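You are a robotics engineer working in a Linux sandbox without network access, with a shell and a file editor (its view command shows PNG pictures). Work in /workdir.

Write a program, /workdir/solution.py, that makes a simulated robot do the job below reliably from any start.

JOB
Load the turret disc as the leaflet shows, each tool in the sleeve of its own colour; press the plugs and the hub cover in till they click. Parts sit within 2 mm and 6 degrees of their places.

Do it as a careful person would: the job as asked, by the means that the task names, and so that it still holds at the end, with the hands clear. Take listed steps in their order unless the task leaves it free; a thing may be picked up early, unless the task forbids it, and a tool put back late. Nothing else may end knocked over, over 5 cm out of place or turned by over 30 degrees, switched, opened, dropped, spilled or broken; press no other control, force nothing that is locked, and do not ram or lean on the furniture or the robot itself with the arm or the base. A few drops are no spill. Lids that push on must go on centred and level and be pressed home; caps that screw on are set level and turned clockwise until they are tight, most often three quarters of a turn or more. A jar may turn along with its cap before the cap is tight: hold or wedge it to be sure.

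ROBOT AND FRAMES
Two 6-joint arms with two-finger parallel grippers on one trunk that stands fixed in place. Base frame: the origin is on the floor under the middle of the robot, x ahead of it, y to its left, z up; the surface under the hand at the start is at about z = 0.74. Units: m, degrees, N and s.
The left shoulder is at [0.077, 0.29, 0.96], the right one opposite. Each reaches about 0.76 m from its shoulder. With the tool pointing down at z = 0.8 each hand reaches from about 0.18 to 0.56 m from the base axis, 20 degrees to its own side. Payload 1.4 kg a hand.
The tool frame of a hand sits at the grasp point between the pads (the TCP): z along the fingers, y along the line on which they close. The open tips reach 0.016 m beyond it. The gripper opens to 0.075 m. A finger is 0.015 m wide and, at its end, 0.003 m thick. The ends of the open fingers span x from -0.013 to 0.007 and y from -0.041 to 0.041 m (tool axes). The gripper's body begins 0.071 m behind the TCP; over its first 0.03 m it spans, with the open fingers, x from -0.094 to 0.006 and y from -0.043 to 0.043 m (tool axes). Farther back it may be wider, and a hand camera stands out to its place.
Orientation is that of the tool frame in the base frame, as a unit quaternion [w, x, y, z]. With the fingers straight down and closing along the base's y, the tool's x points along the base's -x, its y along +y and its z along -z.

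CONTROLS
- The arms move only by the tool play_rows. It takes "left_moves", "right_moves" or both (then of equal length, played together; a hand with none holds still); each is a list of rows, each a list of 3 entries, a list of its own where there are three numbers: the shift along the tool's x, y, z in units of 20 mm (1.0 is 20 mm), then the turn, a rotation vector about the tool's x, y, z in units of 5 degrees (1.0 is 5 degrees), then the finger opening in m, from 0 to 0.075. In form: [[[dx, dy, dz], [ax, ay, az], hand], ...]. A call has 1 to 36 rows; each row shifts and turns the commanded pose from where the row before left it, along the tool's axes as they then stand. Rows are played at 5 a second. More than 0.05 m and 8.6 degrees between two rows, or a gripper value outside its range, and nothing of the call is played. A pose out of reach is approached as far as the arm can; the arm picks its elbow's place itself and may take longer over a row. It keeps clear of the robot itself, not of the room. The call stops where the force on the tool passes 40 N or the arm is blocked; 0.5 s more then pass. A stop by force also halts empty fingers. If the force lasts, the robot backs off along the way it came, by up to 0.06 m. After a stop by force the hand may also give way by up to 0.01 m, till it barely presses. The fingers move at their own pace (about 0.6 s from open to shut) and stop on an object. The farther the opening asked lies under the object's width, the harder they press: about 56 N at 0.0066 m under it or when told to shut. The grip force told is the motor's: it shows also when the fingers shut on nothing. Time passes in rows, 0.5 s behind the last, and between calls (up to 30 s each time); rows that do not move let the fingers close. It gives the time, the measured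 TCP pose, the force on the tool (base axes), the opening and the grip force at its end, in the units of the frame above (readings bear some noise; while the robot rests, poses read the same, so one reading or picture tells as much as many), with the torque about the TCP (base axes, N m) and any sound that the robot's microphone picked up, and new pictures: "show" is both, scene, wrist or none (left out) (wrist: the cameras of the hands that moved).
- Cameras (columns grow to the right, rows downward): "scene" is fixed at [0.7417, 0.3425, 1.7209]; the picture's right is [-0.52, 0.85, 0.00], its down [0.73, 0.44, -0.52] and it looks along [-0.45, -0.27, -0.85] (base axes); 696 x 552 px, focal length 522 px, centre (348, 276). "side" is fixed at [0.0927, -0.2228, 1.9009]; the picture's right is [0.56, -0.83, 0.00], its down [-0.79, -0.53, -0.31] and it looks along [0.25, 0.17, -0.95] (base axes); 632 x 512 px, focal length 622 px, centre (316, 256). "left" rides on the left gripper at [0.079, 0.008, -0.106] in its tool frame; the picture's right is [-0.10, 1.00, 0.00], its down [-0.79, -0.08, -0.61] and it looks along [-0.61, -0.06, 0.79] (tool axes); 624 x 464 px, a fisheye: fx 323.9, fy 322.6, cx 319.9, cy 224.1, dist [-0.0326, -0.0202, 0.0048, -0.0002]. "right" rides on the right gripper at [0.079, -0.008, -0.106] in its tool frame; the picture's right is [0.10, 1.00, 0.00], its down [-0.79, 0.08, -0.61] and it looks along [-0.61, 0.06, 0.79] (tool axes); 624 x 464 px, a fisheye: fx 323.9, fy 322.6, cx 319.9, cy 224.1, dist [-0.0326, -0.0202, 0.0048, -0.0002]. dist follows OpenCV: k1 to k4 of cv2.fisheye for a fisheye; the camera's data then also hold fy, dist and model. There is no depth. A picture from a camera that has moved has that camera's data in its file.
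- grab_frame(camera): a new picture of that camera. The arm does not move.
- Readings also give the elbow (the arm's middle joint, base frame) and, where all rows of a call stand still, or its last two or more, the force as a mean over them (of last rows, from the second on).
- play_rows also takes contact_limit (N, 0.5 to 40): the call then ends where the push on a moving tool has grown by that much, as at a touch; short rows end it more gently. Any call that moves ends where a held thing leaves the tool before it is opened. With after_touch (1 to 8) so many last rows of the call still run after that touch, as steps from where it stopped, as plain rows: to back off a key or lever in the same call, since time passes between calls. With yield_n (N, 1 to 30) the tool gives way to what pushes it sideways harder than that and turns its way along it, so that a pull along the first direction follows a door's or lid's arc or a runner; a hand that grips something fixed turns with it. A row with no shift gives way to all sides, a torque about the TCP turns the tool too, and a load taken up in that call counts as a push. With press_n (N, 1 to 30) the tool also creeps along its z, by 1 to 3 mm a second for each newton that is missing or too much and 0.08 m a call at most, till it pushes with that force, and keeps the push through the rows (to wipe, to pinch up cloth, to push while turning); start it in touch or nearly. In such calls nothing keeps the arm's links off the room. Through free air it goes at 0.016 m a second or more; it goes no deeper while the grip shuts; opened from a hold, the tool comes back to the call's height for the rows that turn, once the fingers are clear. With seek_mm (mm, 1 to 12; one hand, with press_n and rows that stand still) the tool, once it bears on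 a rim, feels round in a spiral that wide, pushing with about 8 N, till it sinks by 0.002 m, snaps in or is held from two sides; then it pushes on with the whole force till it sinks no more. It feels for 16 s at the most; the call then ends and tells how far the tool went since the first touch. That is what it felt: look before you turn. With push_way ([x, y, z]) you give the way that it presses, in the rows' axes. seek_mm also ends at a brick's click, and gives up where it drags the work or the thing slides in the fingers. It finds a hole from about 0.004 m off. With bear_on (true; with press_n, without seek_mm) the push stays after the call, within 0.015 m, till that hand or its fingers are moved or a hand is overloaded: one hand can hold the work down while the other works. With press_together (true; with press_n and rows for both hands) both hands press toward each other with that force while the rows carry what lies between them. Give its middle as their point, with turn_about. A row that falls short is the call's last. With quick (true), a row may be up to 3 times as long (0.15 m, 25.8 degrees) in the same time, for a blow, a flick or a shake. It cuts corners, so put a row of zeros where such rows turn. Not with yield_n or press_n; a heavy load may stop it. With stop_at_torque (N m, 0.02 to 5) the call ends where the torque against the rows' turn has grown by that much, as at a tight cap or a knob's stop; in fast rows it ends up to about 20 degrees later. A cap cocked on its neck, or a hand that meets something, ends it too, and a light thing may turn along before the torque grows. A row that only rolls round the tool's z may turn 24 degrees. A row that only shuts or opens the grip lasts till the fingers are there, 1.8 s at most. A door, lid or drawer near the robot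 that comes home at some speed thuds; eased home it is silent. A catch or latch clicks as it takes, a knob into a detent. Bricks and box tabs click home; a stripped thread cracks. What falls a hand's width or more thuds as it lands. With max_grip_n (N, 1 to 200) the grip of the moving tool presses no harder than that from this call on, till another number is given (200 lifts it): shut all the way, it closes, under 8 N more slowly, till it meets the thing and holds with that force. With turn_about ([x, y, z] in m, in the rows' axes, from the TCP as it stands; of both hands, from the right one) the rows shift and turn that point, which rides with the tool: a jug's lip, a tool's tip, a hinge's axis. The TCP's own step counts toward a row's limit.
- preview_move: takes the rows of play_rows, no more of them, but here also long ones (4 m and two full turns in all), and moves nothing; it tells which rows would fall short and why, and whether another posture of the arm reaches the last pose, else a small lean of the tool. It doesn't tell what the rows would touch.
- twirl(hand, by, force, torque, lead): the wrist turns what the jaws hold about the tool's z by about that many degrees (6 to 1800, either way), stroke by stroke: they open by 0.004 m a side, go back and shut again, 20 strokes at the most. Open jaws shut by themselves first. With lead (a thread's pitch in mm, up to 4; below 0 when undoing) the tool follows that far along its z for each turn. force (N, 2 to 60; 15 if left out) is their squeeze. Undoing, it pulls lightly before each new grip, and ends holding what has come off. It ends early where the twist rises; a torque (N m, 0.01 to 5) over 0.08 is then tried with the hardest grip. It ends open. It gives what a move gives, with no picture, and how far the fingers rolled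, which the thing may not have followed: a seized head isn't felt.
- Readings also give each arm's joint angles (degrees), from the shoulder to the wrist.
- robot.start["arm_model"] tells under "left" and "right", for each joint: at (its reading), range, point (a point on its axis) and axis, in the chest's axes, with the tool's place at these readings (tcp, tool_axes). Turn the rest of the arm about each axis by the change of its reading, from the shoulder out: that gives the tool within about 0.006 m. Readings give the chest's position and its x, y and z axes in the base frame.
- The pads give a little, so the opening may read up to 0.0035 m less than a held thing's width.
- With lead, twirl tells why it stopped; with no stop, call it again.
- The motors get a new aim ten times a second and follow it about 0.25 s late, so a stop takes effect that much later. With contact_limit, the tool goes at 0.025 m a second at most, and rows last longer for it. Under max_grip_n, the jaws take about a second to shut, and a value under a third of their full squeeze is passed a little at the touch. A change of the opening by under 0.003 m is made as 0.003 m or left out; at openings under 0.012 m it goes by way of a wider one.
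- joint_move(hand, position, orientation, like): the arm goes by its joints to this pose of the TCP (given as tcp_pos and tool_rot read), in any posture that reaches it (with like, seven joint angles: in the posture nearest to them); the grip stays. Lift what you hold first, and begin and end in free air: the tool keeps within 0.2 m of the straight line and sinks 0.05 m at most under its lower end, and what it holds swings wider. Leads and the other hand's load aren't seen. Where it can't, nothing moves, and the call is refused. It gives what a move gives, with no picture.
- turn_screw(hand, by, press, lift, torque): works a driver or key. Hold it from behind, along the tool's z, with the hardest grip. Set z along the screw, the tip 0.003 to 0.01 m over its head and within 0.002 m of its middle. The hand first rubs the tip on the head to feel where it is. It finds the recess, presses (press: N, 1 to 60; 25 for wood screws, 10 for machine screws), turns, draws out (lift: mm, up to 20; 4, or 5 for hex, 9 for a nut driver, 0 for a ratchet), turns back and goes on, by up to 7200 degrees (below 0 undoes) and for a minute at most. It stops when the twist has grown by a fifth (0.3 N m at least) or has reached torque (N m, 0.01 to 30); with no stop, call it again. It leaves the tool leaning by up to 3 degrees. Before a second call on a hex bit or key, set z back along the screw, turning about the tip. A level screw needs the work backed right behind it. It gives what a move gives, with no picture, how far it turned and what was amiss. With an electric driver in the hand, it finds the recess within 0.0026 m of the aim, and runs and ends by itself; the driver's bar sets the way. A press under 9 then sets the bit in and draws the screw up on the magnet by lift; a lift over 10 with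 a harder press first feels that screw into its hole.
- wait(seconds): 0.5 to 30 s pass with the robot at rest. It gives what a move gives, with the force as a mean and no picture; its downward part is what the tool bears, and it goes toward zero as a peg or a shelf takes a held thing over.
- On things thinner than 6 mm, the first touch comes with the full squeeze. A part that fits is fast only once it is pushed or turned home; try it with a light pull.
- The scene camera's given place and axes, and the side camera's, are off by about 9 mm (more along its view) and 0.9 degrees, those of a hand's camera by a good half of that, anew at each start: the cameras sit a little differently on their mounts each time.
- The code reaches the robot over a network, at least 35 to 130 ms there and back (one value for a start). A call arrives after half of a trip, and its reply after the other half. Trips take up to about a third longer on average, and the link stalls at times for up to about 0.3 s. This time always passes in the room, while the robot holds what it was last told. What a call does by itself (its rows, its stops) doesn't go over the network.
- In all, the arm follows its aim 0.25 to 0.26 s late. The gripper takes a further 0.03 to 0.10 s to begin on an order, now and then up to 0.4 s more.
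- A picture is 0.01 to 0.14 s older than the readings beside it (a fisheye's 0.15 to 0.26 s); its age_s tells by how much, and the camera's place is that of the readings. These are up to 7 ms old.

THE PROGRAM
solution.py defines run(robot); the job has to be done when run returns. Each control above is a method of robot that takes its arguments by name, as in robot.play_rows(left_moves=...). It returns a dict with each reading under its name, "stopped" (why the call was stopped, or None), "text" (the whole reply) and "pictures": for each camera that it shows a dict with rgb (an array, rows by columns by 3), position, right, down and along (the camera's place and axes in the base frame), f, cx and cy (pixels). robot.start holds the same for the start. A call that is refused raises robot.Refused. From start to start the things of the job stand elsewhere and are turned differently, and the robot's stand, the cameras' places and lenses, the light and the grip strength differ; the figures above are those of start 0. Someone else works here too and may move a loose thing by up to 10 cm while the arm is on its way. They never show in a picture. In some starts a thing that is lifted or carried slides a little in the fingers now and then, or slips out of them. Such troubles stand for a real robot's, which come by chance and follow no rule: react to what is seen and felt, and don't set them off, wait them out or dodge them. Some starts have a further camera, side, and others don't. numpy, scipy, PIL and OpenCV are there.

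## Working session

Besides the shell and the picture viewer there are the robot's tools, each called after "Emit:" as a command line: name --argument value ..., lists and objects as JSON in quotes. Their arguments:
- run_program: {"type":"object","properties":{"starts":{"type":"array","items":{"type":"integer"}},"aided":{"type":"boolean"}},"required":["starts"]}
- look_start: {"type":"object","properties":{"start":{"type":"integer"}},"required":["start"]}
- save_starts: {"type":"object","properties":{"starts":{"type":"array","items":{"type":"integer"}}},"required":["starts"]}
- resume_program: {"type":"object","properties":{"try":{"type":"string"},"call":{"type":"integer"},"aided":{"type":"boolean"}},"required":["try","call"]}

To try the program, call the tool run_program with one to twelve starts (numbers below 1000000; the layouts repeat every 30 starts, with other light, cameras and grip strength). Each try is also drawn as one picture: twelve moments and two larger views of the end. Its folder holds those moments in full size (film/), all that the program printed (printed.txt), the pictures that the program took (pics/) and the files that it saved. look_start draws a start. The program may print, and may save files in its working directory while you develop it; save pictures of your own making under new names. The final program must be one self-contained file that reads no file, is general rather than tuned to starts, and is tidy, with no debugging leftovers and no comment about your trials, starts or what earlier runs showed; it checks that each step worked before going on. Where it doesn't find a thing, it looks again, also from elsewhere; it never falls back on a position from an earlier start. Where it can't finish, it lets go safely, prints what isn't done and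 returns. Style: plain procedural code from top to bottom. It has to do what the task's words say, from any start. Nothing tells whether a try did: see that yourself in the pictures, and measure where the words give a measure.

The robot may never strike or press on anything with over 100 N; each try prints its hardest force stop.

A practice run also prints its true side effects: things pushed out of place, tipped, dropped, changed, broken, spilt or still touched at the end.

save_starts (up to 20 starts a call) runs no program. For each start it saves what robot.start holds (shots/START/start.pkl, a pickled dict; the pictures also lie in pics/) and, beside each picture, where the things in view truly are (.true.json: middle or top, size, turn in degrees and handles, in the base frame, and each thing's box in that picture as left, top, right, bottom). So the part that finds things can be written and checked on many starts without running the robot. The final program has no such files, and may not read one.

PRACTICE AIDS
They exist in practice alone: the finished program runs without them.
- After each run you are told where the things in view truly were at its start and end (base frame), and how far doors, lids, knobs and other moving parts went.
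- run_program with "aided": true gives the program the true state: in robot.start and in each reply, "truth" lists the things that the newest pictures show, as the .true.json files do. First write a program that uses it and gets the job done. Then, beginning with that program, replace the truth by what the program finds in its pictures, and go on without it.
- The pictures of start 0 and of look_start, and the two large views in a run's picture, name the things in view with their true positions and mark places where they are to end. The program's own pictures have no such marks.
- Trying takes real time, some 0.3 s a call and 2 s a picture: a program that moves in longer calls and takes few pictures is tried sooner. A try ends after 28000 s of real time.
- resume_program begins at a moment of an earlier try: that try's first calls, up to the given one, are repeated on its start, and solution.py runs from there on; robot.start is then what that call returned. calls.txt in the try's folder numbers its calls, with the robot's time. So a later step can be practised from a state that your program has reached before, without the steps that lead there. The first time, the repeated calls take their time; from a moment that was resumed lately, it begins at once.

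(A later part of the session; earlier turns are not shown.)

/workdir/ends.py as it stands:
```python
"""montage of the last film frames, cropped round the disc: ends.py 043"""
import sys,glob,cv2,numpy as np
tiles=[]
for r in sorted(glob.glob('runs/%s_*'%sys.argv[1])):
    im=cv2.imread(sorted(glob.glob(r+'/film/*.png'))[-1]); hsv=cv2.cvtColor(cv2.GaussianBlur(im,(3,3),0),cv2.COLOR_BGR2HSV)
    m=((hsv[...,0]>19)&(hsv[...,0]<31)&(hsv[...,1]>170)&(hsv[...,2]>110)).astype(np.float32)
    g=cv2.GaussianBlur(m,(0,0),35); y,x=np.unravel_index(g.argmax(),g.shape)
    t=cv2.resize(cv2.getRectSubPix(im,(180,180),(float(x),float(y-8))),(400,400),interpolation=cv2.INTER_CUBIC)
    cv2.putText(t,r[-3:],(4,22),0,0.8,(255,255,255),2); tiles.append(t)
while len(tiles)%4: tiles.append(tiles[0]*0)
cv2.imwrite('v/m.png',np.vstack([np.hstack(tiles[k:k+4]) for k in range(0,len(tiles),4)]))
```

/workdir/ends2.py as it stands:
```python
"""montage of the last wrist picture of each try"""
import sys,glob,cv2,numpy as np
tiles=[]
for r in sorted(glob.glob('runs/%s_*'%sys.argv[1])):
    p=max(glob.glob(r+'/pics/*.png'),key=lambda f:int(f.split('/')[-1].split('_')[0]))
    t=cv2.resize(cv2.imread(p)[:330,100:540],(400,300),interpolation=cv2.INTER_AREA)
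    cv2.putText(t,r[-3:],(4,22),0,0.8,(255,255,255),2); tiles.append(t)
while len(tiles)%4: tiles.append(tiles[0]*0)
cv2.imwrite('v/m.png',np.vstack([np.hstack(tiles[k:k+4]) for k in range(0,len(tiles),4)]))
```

View /workdir/v/m.png

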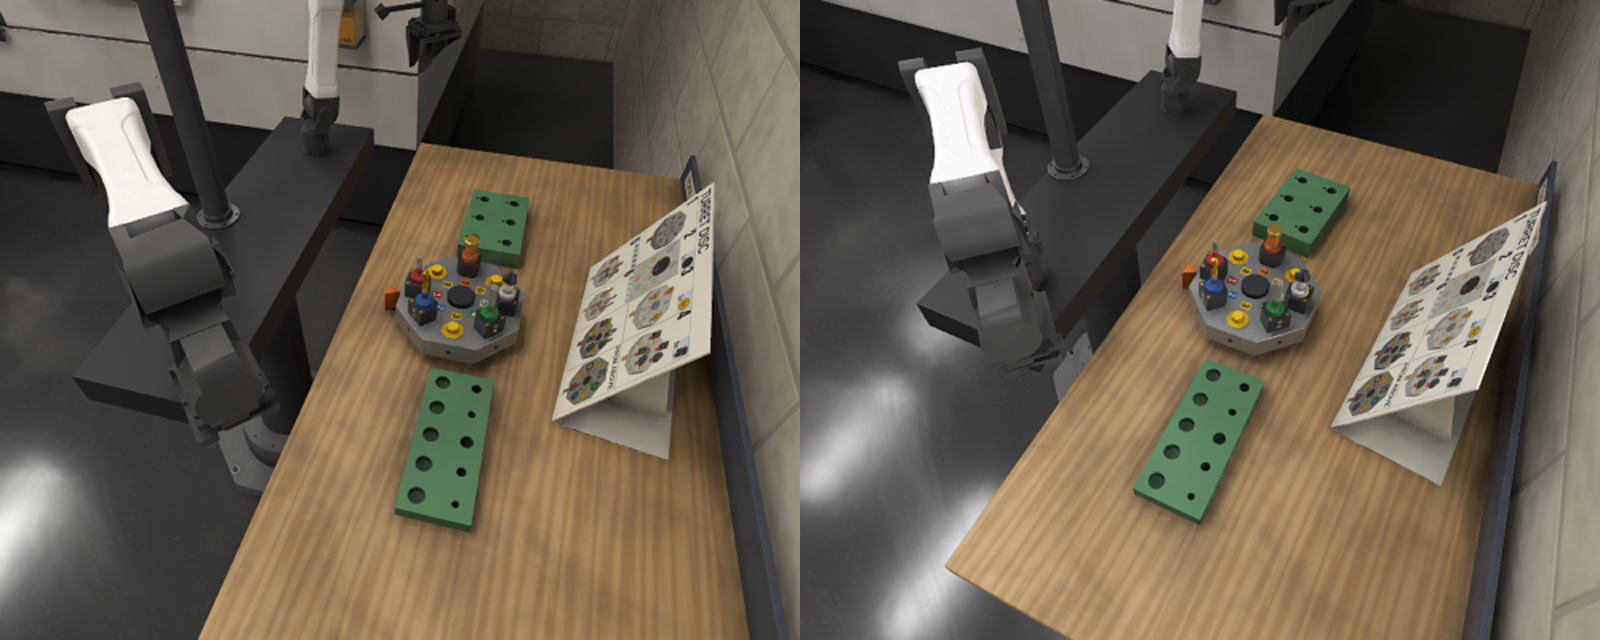

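Emit:
run_program --starts '[312,313,314,315,316,317]'

```text
start 312: the program ran to its end; ended at 954 s after 539 calls; force stops 0; side effects: none; picture: runs/045_start312/film.png
truly, at the start (base frame, m): tool holder middle [0.467, 0.488, 0.775], turned 133.0 degrees; red reducing sleeve middle [0.553, -0.138, 0.758], turned -177.0 degrees; spotting drill middle [0.49, -0.358, 0.786], turned -90.0 degrees; tool holder middle [0.573, 0.335, 0.775], turned -74.0 degrees; blue reducing sleeve middle [0.405, -0.434, 0.758], turned -4.0 degrees; twist drill middle [0.49, -0.196, 0.798], turned -90.0 degrees; tool holder middle [0.672, 0.402, 0.775], turned -138.0 degrees; green reducing sleeve middle [0.332, -0.386, 0.758], turned 109.0 degrees; reamer middle [0.49, -0.304, 0.794], turned -90.0 degrees; tool holder middle [0.296, 0.197, 0.775], turned -103.0 degrees; white reducing sleeve middle [0.555, -0.369, 0.758], turned -106.0 degrees; countersink middle [0.591, -0.228, 0.782], turned -20.0 degrees; tool holder middle [0.413, 0.285, 0.781], turned -176.0 degrees; orange reducing sleeve middle [0.366, -0.317, 0.758], turned 104.0 degrees; bar stop middle [0.298, -0.055, 0.778], turned -167.0 degrees; blanking plug middle [0.304, 0.337, 0.753], turned -33.0 degrees
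truly, at the end (base frame, m): tool holder middle [0.49, -0.01, 0.799], turned -44.0 degrees; red reducing sleeve middle [0.345, 0.05, 0.826], turned -148.0 degrees; spotting drill middle [0.345, 0.05, 0.849], turned -29.0 degrees; tool holder middle [0.43, 0.135, 0.799], turned 91.0 degrees; blue reducing sleeve middle [0.37, -0.01, 0.826], turned 71.0 degrees; twist drill middle [0.37, -0.01, 0.86], turned -62.0 degrees; tool holder middle [0.345, 0.05, 0.799], turned 180.0 degrees; green reducing sleeve middle [0.49, -0.01, 0.826], turned 151.0 degrees; reamer middle [0.49, -0.01, 0.856], turned -60.0 degrees; tool holder middle [0.515, 0.05, 0.799], turned 1.0 degrees; white reducing sleeve middle [0.515, 0.05, 0.826], turned -48.0 degrees; countersink middle [0.515, 0.05, 0.848], turned 25.0 degrees; tool holder middle [0.37, -0.01, 0.799], turned -135.0 degrees; orange reducing sleeve middle [0.43, 0.135, 0.826], turned 146.0 degrees; bar stop middle [0.43, 0.135, 0.844], turned -139.0 degrees; blanking plug middle [0.49, 0.11, 0.802], turned -92.0 degrees
The turret disc is loaded.

start 313: the program ran to its end; ended at 1808 s after 753 calls; force stops 0; side effects: none; picture: runs/045_start313/film.png
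truly, at the start (base frame, m): tool holder middle [0.523, 0.124, 0.775], turned 173.0 degrees; red reducing sleeve middle [0.307, -0.347, 0.758], turned -164.0 degrees; spotting drill middle [0.44, -0.458, 0.786], turned -90.0 degrees; tool holder middle [0.54, 0.337, 0.775], turned 134.0 degrees; blue reducing sleeve middle [0.266, -0.236, 0.758], turned 164.0 degrees; twist drill middle [0.44, -0.296, 0.798], turned -90.0 degrees; tool holder middle [0.619, 0.234, 0.775], turned 166.0 degrees; green reducing sleeve middle [0.21, -0.089, 0.758], turned -29.0 degrees; reamer middle [0.44, -0.404, 0.794], turned -90.0 degrees; tool holder middle [0.247, 0.322, 0.775], turned -138.0 degrees; white reducing sleeve middle [0.542, -0.355, 0.758], turned 32.0 degrees; countersink middle [0.543, -0.245, 0.782], turned -92.0 degrees; tool holder middle [0.374, 0.24, 0.781], turned 180.0 degrees; orange reducing sleeve middle [0.323, -0.285, 0.758], turned -98.0 degrees; bar stop middle [0.538, -0.157, 0.778], turned -158.0 degrees; blanking plug middle [0.211, 0.174, 0.753], turned -5.0 degrees
truly, at the end (base frame, m): tool holder middle [0.32, -0.11, 0.799], turned -135.0 degrees; red reducing sleeve middle [0.295, -0.05, 0.826], turned -102.0 degrees; spotting drill middle [0.295, -0.049, 0.849], turned -15.0 degrees; tool holder middle [0.465, -0.05, 0.799], turned 0.0 degrees; blue reducing sleeve middle [0.32, -0.11, 0.826], turned -180.0 degrees; twist drill middle [0.32, -0.11, 0.86], turned -61.0 degrees; tool holder middle [0.38, 0.035, 0.799], turned 90.0 degrees; green reducing sleeve middle [0.44, -0.11, 0.826], turned -1.0 degrees; reamer middle [0.44, -0.11, 0.856], turned -61.0 degrees; tool holder middle [0.295, -0.05, 0.799], turned -180.0 degrees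; white reducing sleeve middle [0.465, -0.05, 0.826], turned 78.0 degrees; countersink middle [0.465, -0.05, 0.848], turned -60.0 degrees; tool holder middle [0.44, -0.11, 0.799], turned -45.0 degrees; orange reducing sleeve middle [0.38, 0.035, 0.826], turned -53.0 degrees; bar stop middle [0.38, 0.035, 0.844], turned -126.0 degrees; blanking plug middle [0.44, 0.01, 0.802], turned -109.0 degrees
The holder has come out of the right hand and is being searched for.
The turret disc is loaded.

start 314: the program ran to its end; ended at 1017 s after 525 calls; force stops 0; side effects: none; picture: runs/045_start314/film.png
truly, at the start (base frame, m): tool holder middle [0.264, 0.23, 0.775], turned -49.0 degrees; red reducing sleeve middle [0.53, -0.096, 0.758], turned 121.0 degrees; spotting drill middle [0.453, -0.355, 0.786], turned -88.0 degrees; tool holder middle [0.445, 0.294, 0.781], turned -177.0 degrees; blue reducing sleeve middle [0.261, -0.26, 0.758], turned -64.0 degrees; twist drill middle [0.447, -0.193, 0.798], turned -88.0 degrees; tool holder middle [0.538, 0.308, 0.775], turned -146.0 degrees; green reducing sleeve middle [0.414, -0.449, 0.758], turned 37.0 degrees; reamer middle [0.451, -0.301, 0.794], turned -88.0 degrees; tool holder middle [0.279, 0.315, 0.775], turned 173.0 degrees; white reducing sleeve middle [0.28, -0.31, 0.758], turned 88.0 degrees; countersink middle [0.449, -0.068, 0.782], turned 150.0 degrees; tool holder middle [0.373, 0.29, 0.781], turned -177.0 degrees; orange reducing sleeve middle [0.349, -0.306, 0.758], turned 71.0 degrees; bar stop middle [0.633, -0.301, 0.778], turned 81.0 degrees; blanking plug middle [0.247, 0.405, 0.753], turned 64.0 degrees
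truly, at the end (base frame, m): tool holder middle [0.295, 0.05, 0.799], turned 180.0 degrees; red reducing sleeve middle [0.295, 0.05, 0.826], turned 150.0 degrees; spotting drill middle [0.295, 0.05, 0.849], turned -30.0 degrees; tool holder middle [0.465, 0.05, 0.799], turned 0.0 degrees; blue reducing sleeve middle [0.32, -0.01, 0.826], turned -21.0 degrees; twist drill middle [0.32, -0.01, 0.86], turned -45.0 degrees; tool holder middle [0.32, -0.01, 0.799], turned -135.0 degrees; green reducing sleeve middle [0.44, -0.01, 0.826], turned 96.0 degrees; reamer middle [0.44, -0.01, 0.856], turned -45.0 degrees; tool holder middle [0.44, -0.01, 0.799], turned -45.0 degrees; white reducing sleeve middle [0.465, 0.05, 0.826], turned 73.0 degrees; countersink middle [0.465, 0.05, 0.848], turned 163.0 degrees; tool holder middle [0.38, 0.135, 0.799], turned 90.0 degrees; orange reducing sleeve middle [0.38, 0.135, 0.826], turned 129.0 degrees; bar stop middle [0.38, 0.135, 0.844], turned 139.0 degrees; blanking plug middle [0.44, 0.11, 0.802], turned 3.0 degrees
The turret disc is loaded.

start 315: the program ran to its end; ended at 1055 s after 593 calls; force stops 0; side effects: none; picture: runs/045_start315/film.png
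truly, at the start (base frame, m): tool holder middle [0.262, 0.352, 0.775], turned 94.0 degrees; red reducing sleeve middle [0.544, -0.076, 0.758], turned -89.0 degrees; spotting drill middle [0.472, -0.344, 0.786], turned -85.0 degrees; tool holder middle [0.524, 0.294, 0.775], turned -113.0 degrees; blue reducing sleeve middle [0.299, -0.107, 0.758], turned -85.0 degrees; twist drill middle [0.459, -0.183, 0.798], turned -85.0 degrees; tool holder middle [0.518, 0.221, 0.775], turned 77.0 degrees; green reducing sleeve middle [0.523, 0.094, 0.758], turned 44.0 degrees; reamer middle [0.468, -0.29, 0.794], turned -85.0 degrees; tool holder middle [0.253, 0.462, 0.775], turned -41.0 degrees; white reducing sleeve middle [0.299, -0.367, 0.758], turned -10.0 degrees; countersink middle [0.575, -0.42, 0.782], turned -80.0 degrees; tool holder middle [0.349, 0.302, 0.781], turned 176.0 degrees; orange reducing sleeve middle [0.495, -0.13, 0.758], turned -96.0 degrees; bar stop middle [0.513, 0.037, 0.778], turned -21.0 degrees; blanking plug middle [0.214, 0.271, 0.753], turned -167.0 degrees
truly, at the end (base frame, m): tool holder middle [0.465, 0.05, 0.799], turned 0.0 degrees; red reducing sleeve middle [0.295, 0.05, 0.826], turned -75.0 degrees; spotting drill middle [0.295, 0.05, 0.849], turned -29.0 degrees; tool holder middle [0.32, -0.01, 0.799], turned -135.0 degrees; blue reducing sleeve middle [0.32, -0.01, 0.826], turned -100.0 degrees; twist drill middle [0.32, -0.01, 0.86], turned -45.0 degrees; tool holder middle [0.38, 0.135, 0.799], turned 90.0 degrees; green reducing sleeve middle [0.44, -0.01, 0.826], turned 75.0 degrees; reamer middle [0.44, -0.01, 0.856], turned -45.0 degrees; tool holder middle [0.44, -0.01, 0.799], turned -45.0 degrees; white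 reducing sleeve middle [0.465, 0.05, 0.826], turned 83.0 degrees; countersink middle [0.465, 0.05, 0.848], turned -34.0 degrees; tool holder middle [0.295, 0.05, 0.799], turned 179.0 degrees; orange reducing sleeve middle [0.38, 0.135, 0.826], turned -34.0 degrees; bar stop middle [0.38, 0.135, 0.844], turned -48.0 degrees; blanking plug middle [0.38, -0.035, 0.802], turned -105.0 degrees
The white tool has come out of the right hand and is being searched for.
The white tool has come out of the right hand and is being searched for.
The turret disc is loaded.

start 316: the program ran to its end; ended at 1200 s after 656 calls; force stops 0; side effects: none; picture: runs/045_start316/film.png
truly, at the start (base frame, m): tool holder middle [0.258, 0.499, 0.775], turned -153.0 degrees; red reducing sleeve middle [0.461, -0.281, 0.758], turned 64.0 degrees; spotting drill middle [0.41, -0.281, 0.786], turned -92.0 degrees; tool holder middle [0.196, 0.249, 0.775], turned 147.0 degrees; blue reducing sleeve middle [0.304, -0.269, 0.758], turned 108.0 degrees; twist drill middle [0.416, -0.119, 0.798], turned -92.0 degrees; tool holder middle [0.212, 0.428, 0.775], turned -4.0 degrees; green reducing sleeve middle [0.387, -0.403, 0.758], turned -10.0 degrees; reamer middle [0.412, -0.227, 0.794], turned -92.0 degrees; tool holder middle [0.393, 0.563, 0.775], turned 44.0 degrees; white reducing sleeve middle [0.31, -0.17, 0.758], turned 145.0 degrees; countersink middle [0.197, 0.051, 0.782], turned 32.0 degrees; tool holder middle [0.546, 0.355, 0.775], turned 72.0 degrees; orange reducing sleeve middle [0.497, -0.06, 0.758], turned -13.0 degrees; bar stop middle [0.546, -0.116, 0.778], turned -88.0 degrees; blanking plug middle [0.282, 0.281, 0.753], turned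 -3.0 degrees
truly, at the end (base frame, m): tool holder middle [0.44, 0.04, 0.799], turned -45.0 degrees; red reducing sleeve middle [0.295, 0.1, 0.826], turned 121.0 degrees; spotting drill middle [0.295, 0.1, 0.849], turned -29.0 degrees; tool holder middle [0.295, 0.1, 0.799], turned 180.0 degrees; blue reducing sleeve middle [0.32, 0.04, 0.826], turned 150.0 degrees; twist drill middle [0.32, 0.04, 0.86], turned -75.0 degrees; tool holder middle [0.32, 0.04, 0.799], turned -135.0 degrees; green reducing sleeve middle [0.44, 0.04, 0.826], turned 62.0 degrees; reamer middle [0.44, 0.039, 0.856], turned -61.0 degrees; tool holder middle [0.465, 0.1, 0.799], turned 0.0 degrees; white reducing sleeve middle [0.465, 0.1, 0.826], turned 142.0 degrees; countersink middle [0.465, 0.1, 0.848], turned 148.0 degrees; tool holder middle [0.38, 0.185, 0.799], turned 91.0 degrees; orange reducing sleeve middle [0.38, 0.185, 0.826], turned 29.0 degrees; bar stop middle [0.38, 0.185, 0.844], turned -46.0 degrees; blanking plug middle [0.44, 0.16, 0.802], turned -19.0 degrees
The holder has come out of the left hand and is being searched for.
The orange sleeve has come out of the left hand and is being searched for.
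The turret disc is loaded.

start 317: the program ran to its end; ended at 989 s after 547 calls; force stops 0; side effects: none; picture: runs/045_start317/film.png
truly, at the start (base frame, m): tool holder middle [0.272, -0.113, 0.775], turned -153.0 degrees; red reducing sleeve middle [0.25, -0.485, 0.758], turned -132.0 degrees; spotting drill middle [0.467, -0.623, 0.786], turned -93.0 degrees; tool holder middle [0.324, 0.076, 0.775], turned 79.0 degrees; blue reducing sleeve middle [0.312, -0.474, 0.758], turned 130.0 degrees; twist drill middle [0.476, -0.461, 0.798], turned -93.0 degrees; tool holder middle [0.4, 0.258, 0.775], turned 4.0 degrees; green reducing sleeve middle [0.549, -0.587, 0.758], turned 122.0 degrees; reamer middle [0.47, -0.569, 0.794], turned -93.0 degrees; tool holder middle [0.648, 0.143, 0.775], turned 137.0 degrees; white reducing sleeve middle [0.363, -0.584, 0.758], turned -94.0 degrees; countersink middle [0.454, -0.343, 0.782], turned -58.0 degrees; tool holder middle [0.284, 0.198, 0.775], turned 174.0 degrees; orange reducing sleeve middle [0.509, -0.669, 0.758], turned 166.0 degrees; bar stop middle [0.567, -0.397, 0.778], turned 107.0 degrees; blanking plug middle [0.609, -0.265, 0.753], turned -52.0 degrees
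truly, at the end (base frame, m): tool holder middle [0.49, -0.26, 0.799], turned -45.0 degrees; red reducing sleeve middle [0.345, -0.2, 0.826], turned -72.0 degrees; spotting drill middle [0.345, -0.2, 0.849], turned -44.0 degrees; tool holder middle [0.515, -0.2, 0.799], turned 0.0 degrees; blue reducing sleeve middle [0.37, -0.26, 0.826], turned 174.0 degrees; twist drill middle [0.37, -0.26, 0.86], turned -60.0 degrees; tool holder middle [0.37, -0.26, 0.799], turned -136.0 degrees; green reducing sleeve middle [0.49, -0.26, 0.826], turned 165.0 degrees; reamer middle [0.49, -0.26, 0.856], turned -44.0 degrees; tool holder middle [0.345, -0.2, 0.799], turned -179.0 degrees; white reducing sleeve middle [0.515, -0.2, 0.826], turned -64.0 degrees; countersink middle [0.515, -0.2, 0.848], turned 46.0 degrees; tool holder middle [0.43, -0.115, 0.799], turned 90.0 degrees; orange reducing sleeve middle [0.43, -0.115, 0.826], turned -135.0 degrees; bar stop middle [0.43, -0.115, 0.844], turned 151.0 degrees; blanking plug middle [0.49, -0.14, 0.802], turned -23.0 degrees
The turret disc is loaded.
```

```bash
cd /workdir && cmp solution.py runs/045_start317/solution.py && cmp solution.py runs/044_start300/solution.py && echo "same file" && grep -c "come out" runs/04[45]_*/printed.txt | grep -v ':0' && cat runs/04[45]_*/printed.txt | grep -c "come out" && grep -nE "#dev|workdir|open\(|pickle" solution.py; python ends2.py 045 && cp v/m.png v/m1.png && python ends.py 045 && python - <<'EOF'
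import cv2,numpy as np
cv2.imwrite('v/m.png',np.vstack([cv2.imread('v/m1.png'),cv2.imread('v/m.png')]))
EOF
```

```text
same file
runs/044_start302/printed.txt:1
runs/044_start303/printed.txt:2
runs/044_start304/printed.txt:4
runs/044_start311/printed.txt:3
runs/045_start313/printed.txt:1
runs/045_start315/printed.txt:2
runs/045_start316/printed.txt:2
15
```

View /workdir/v/m.png

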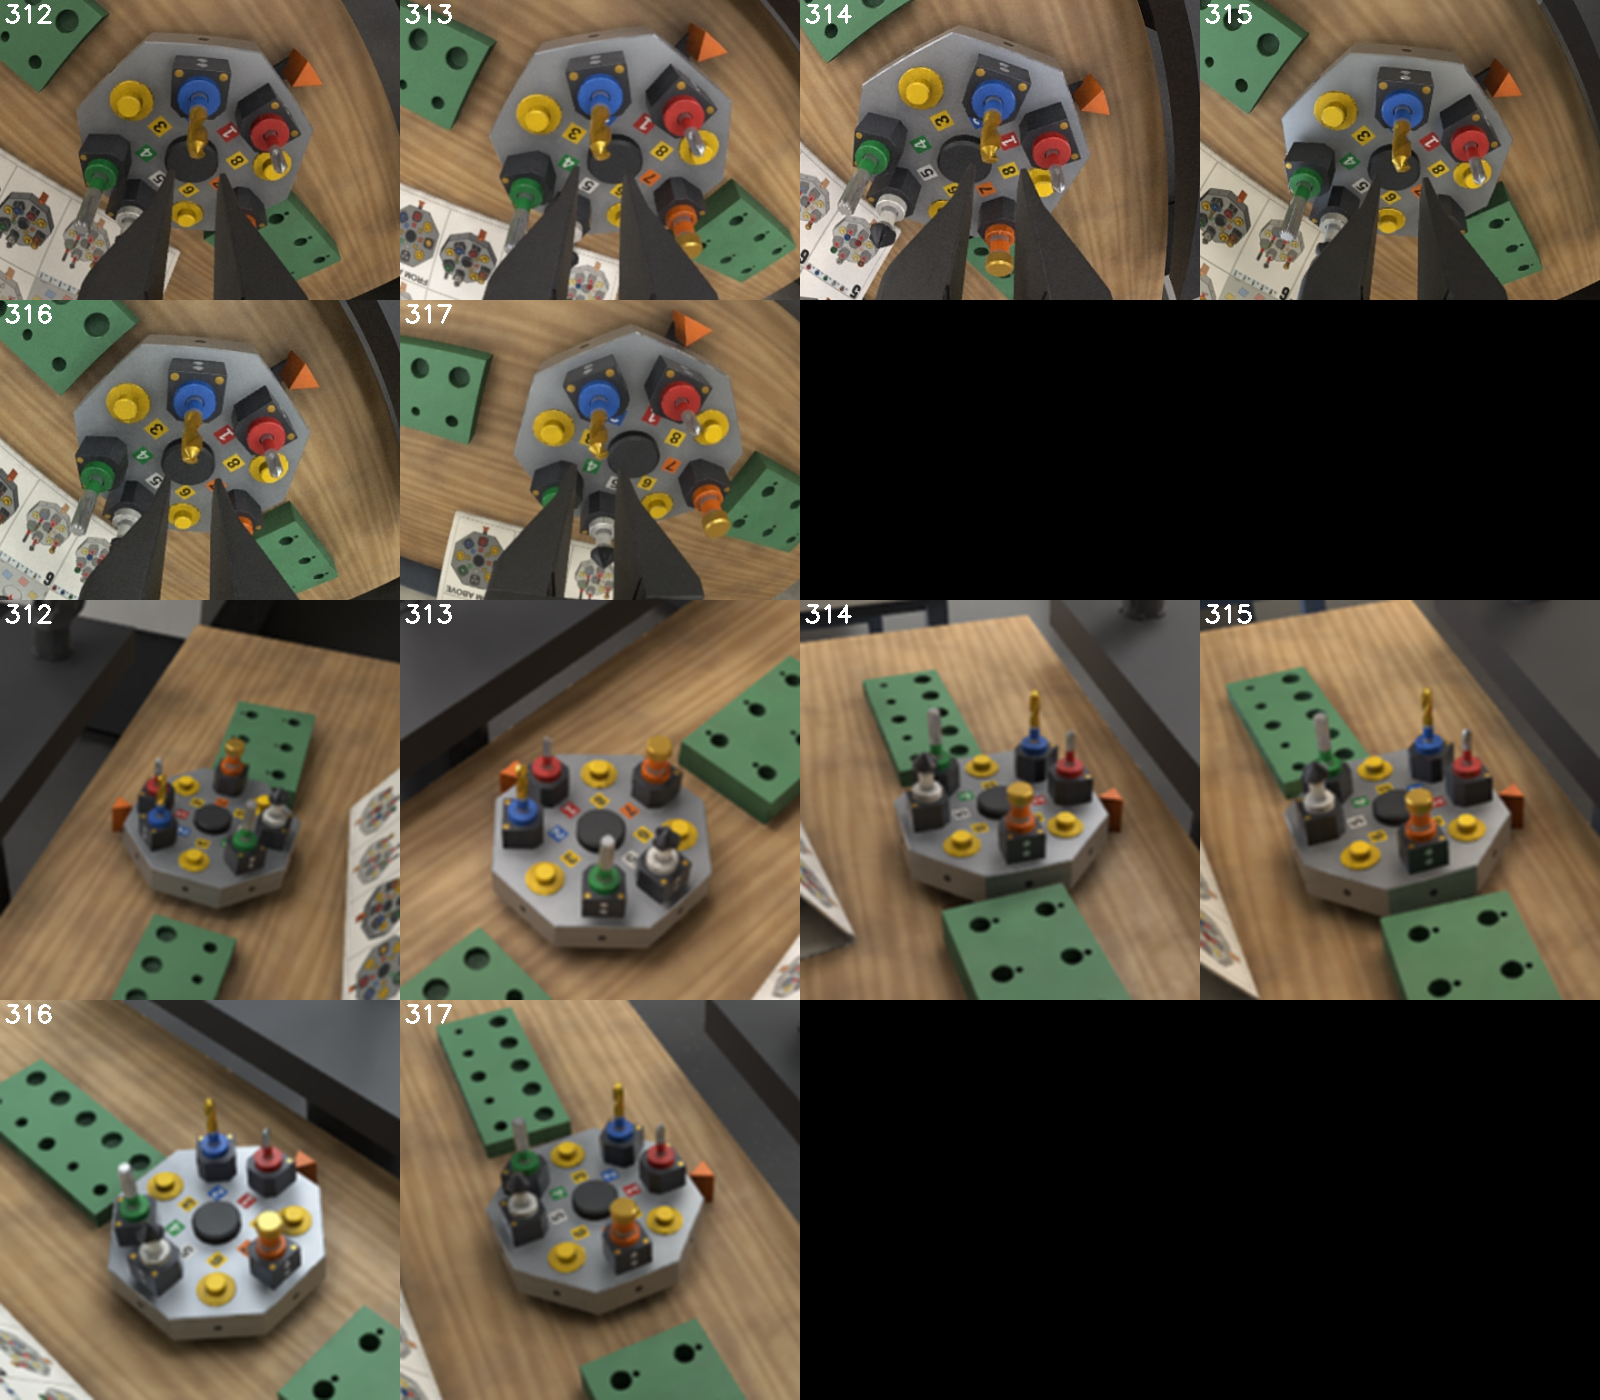

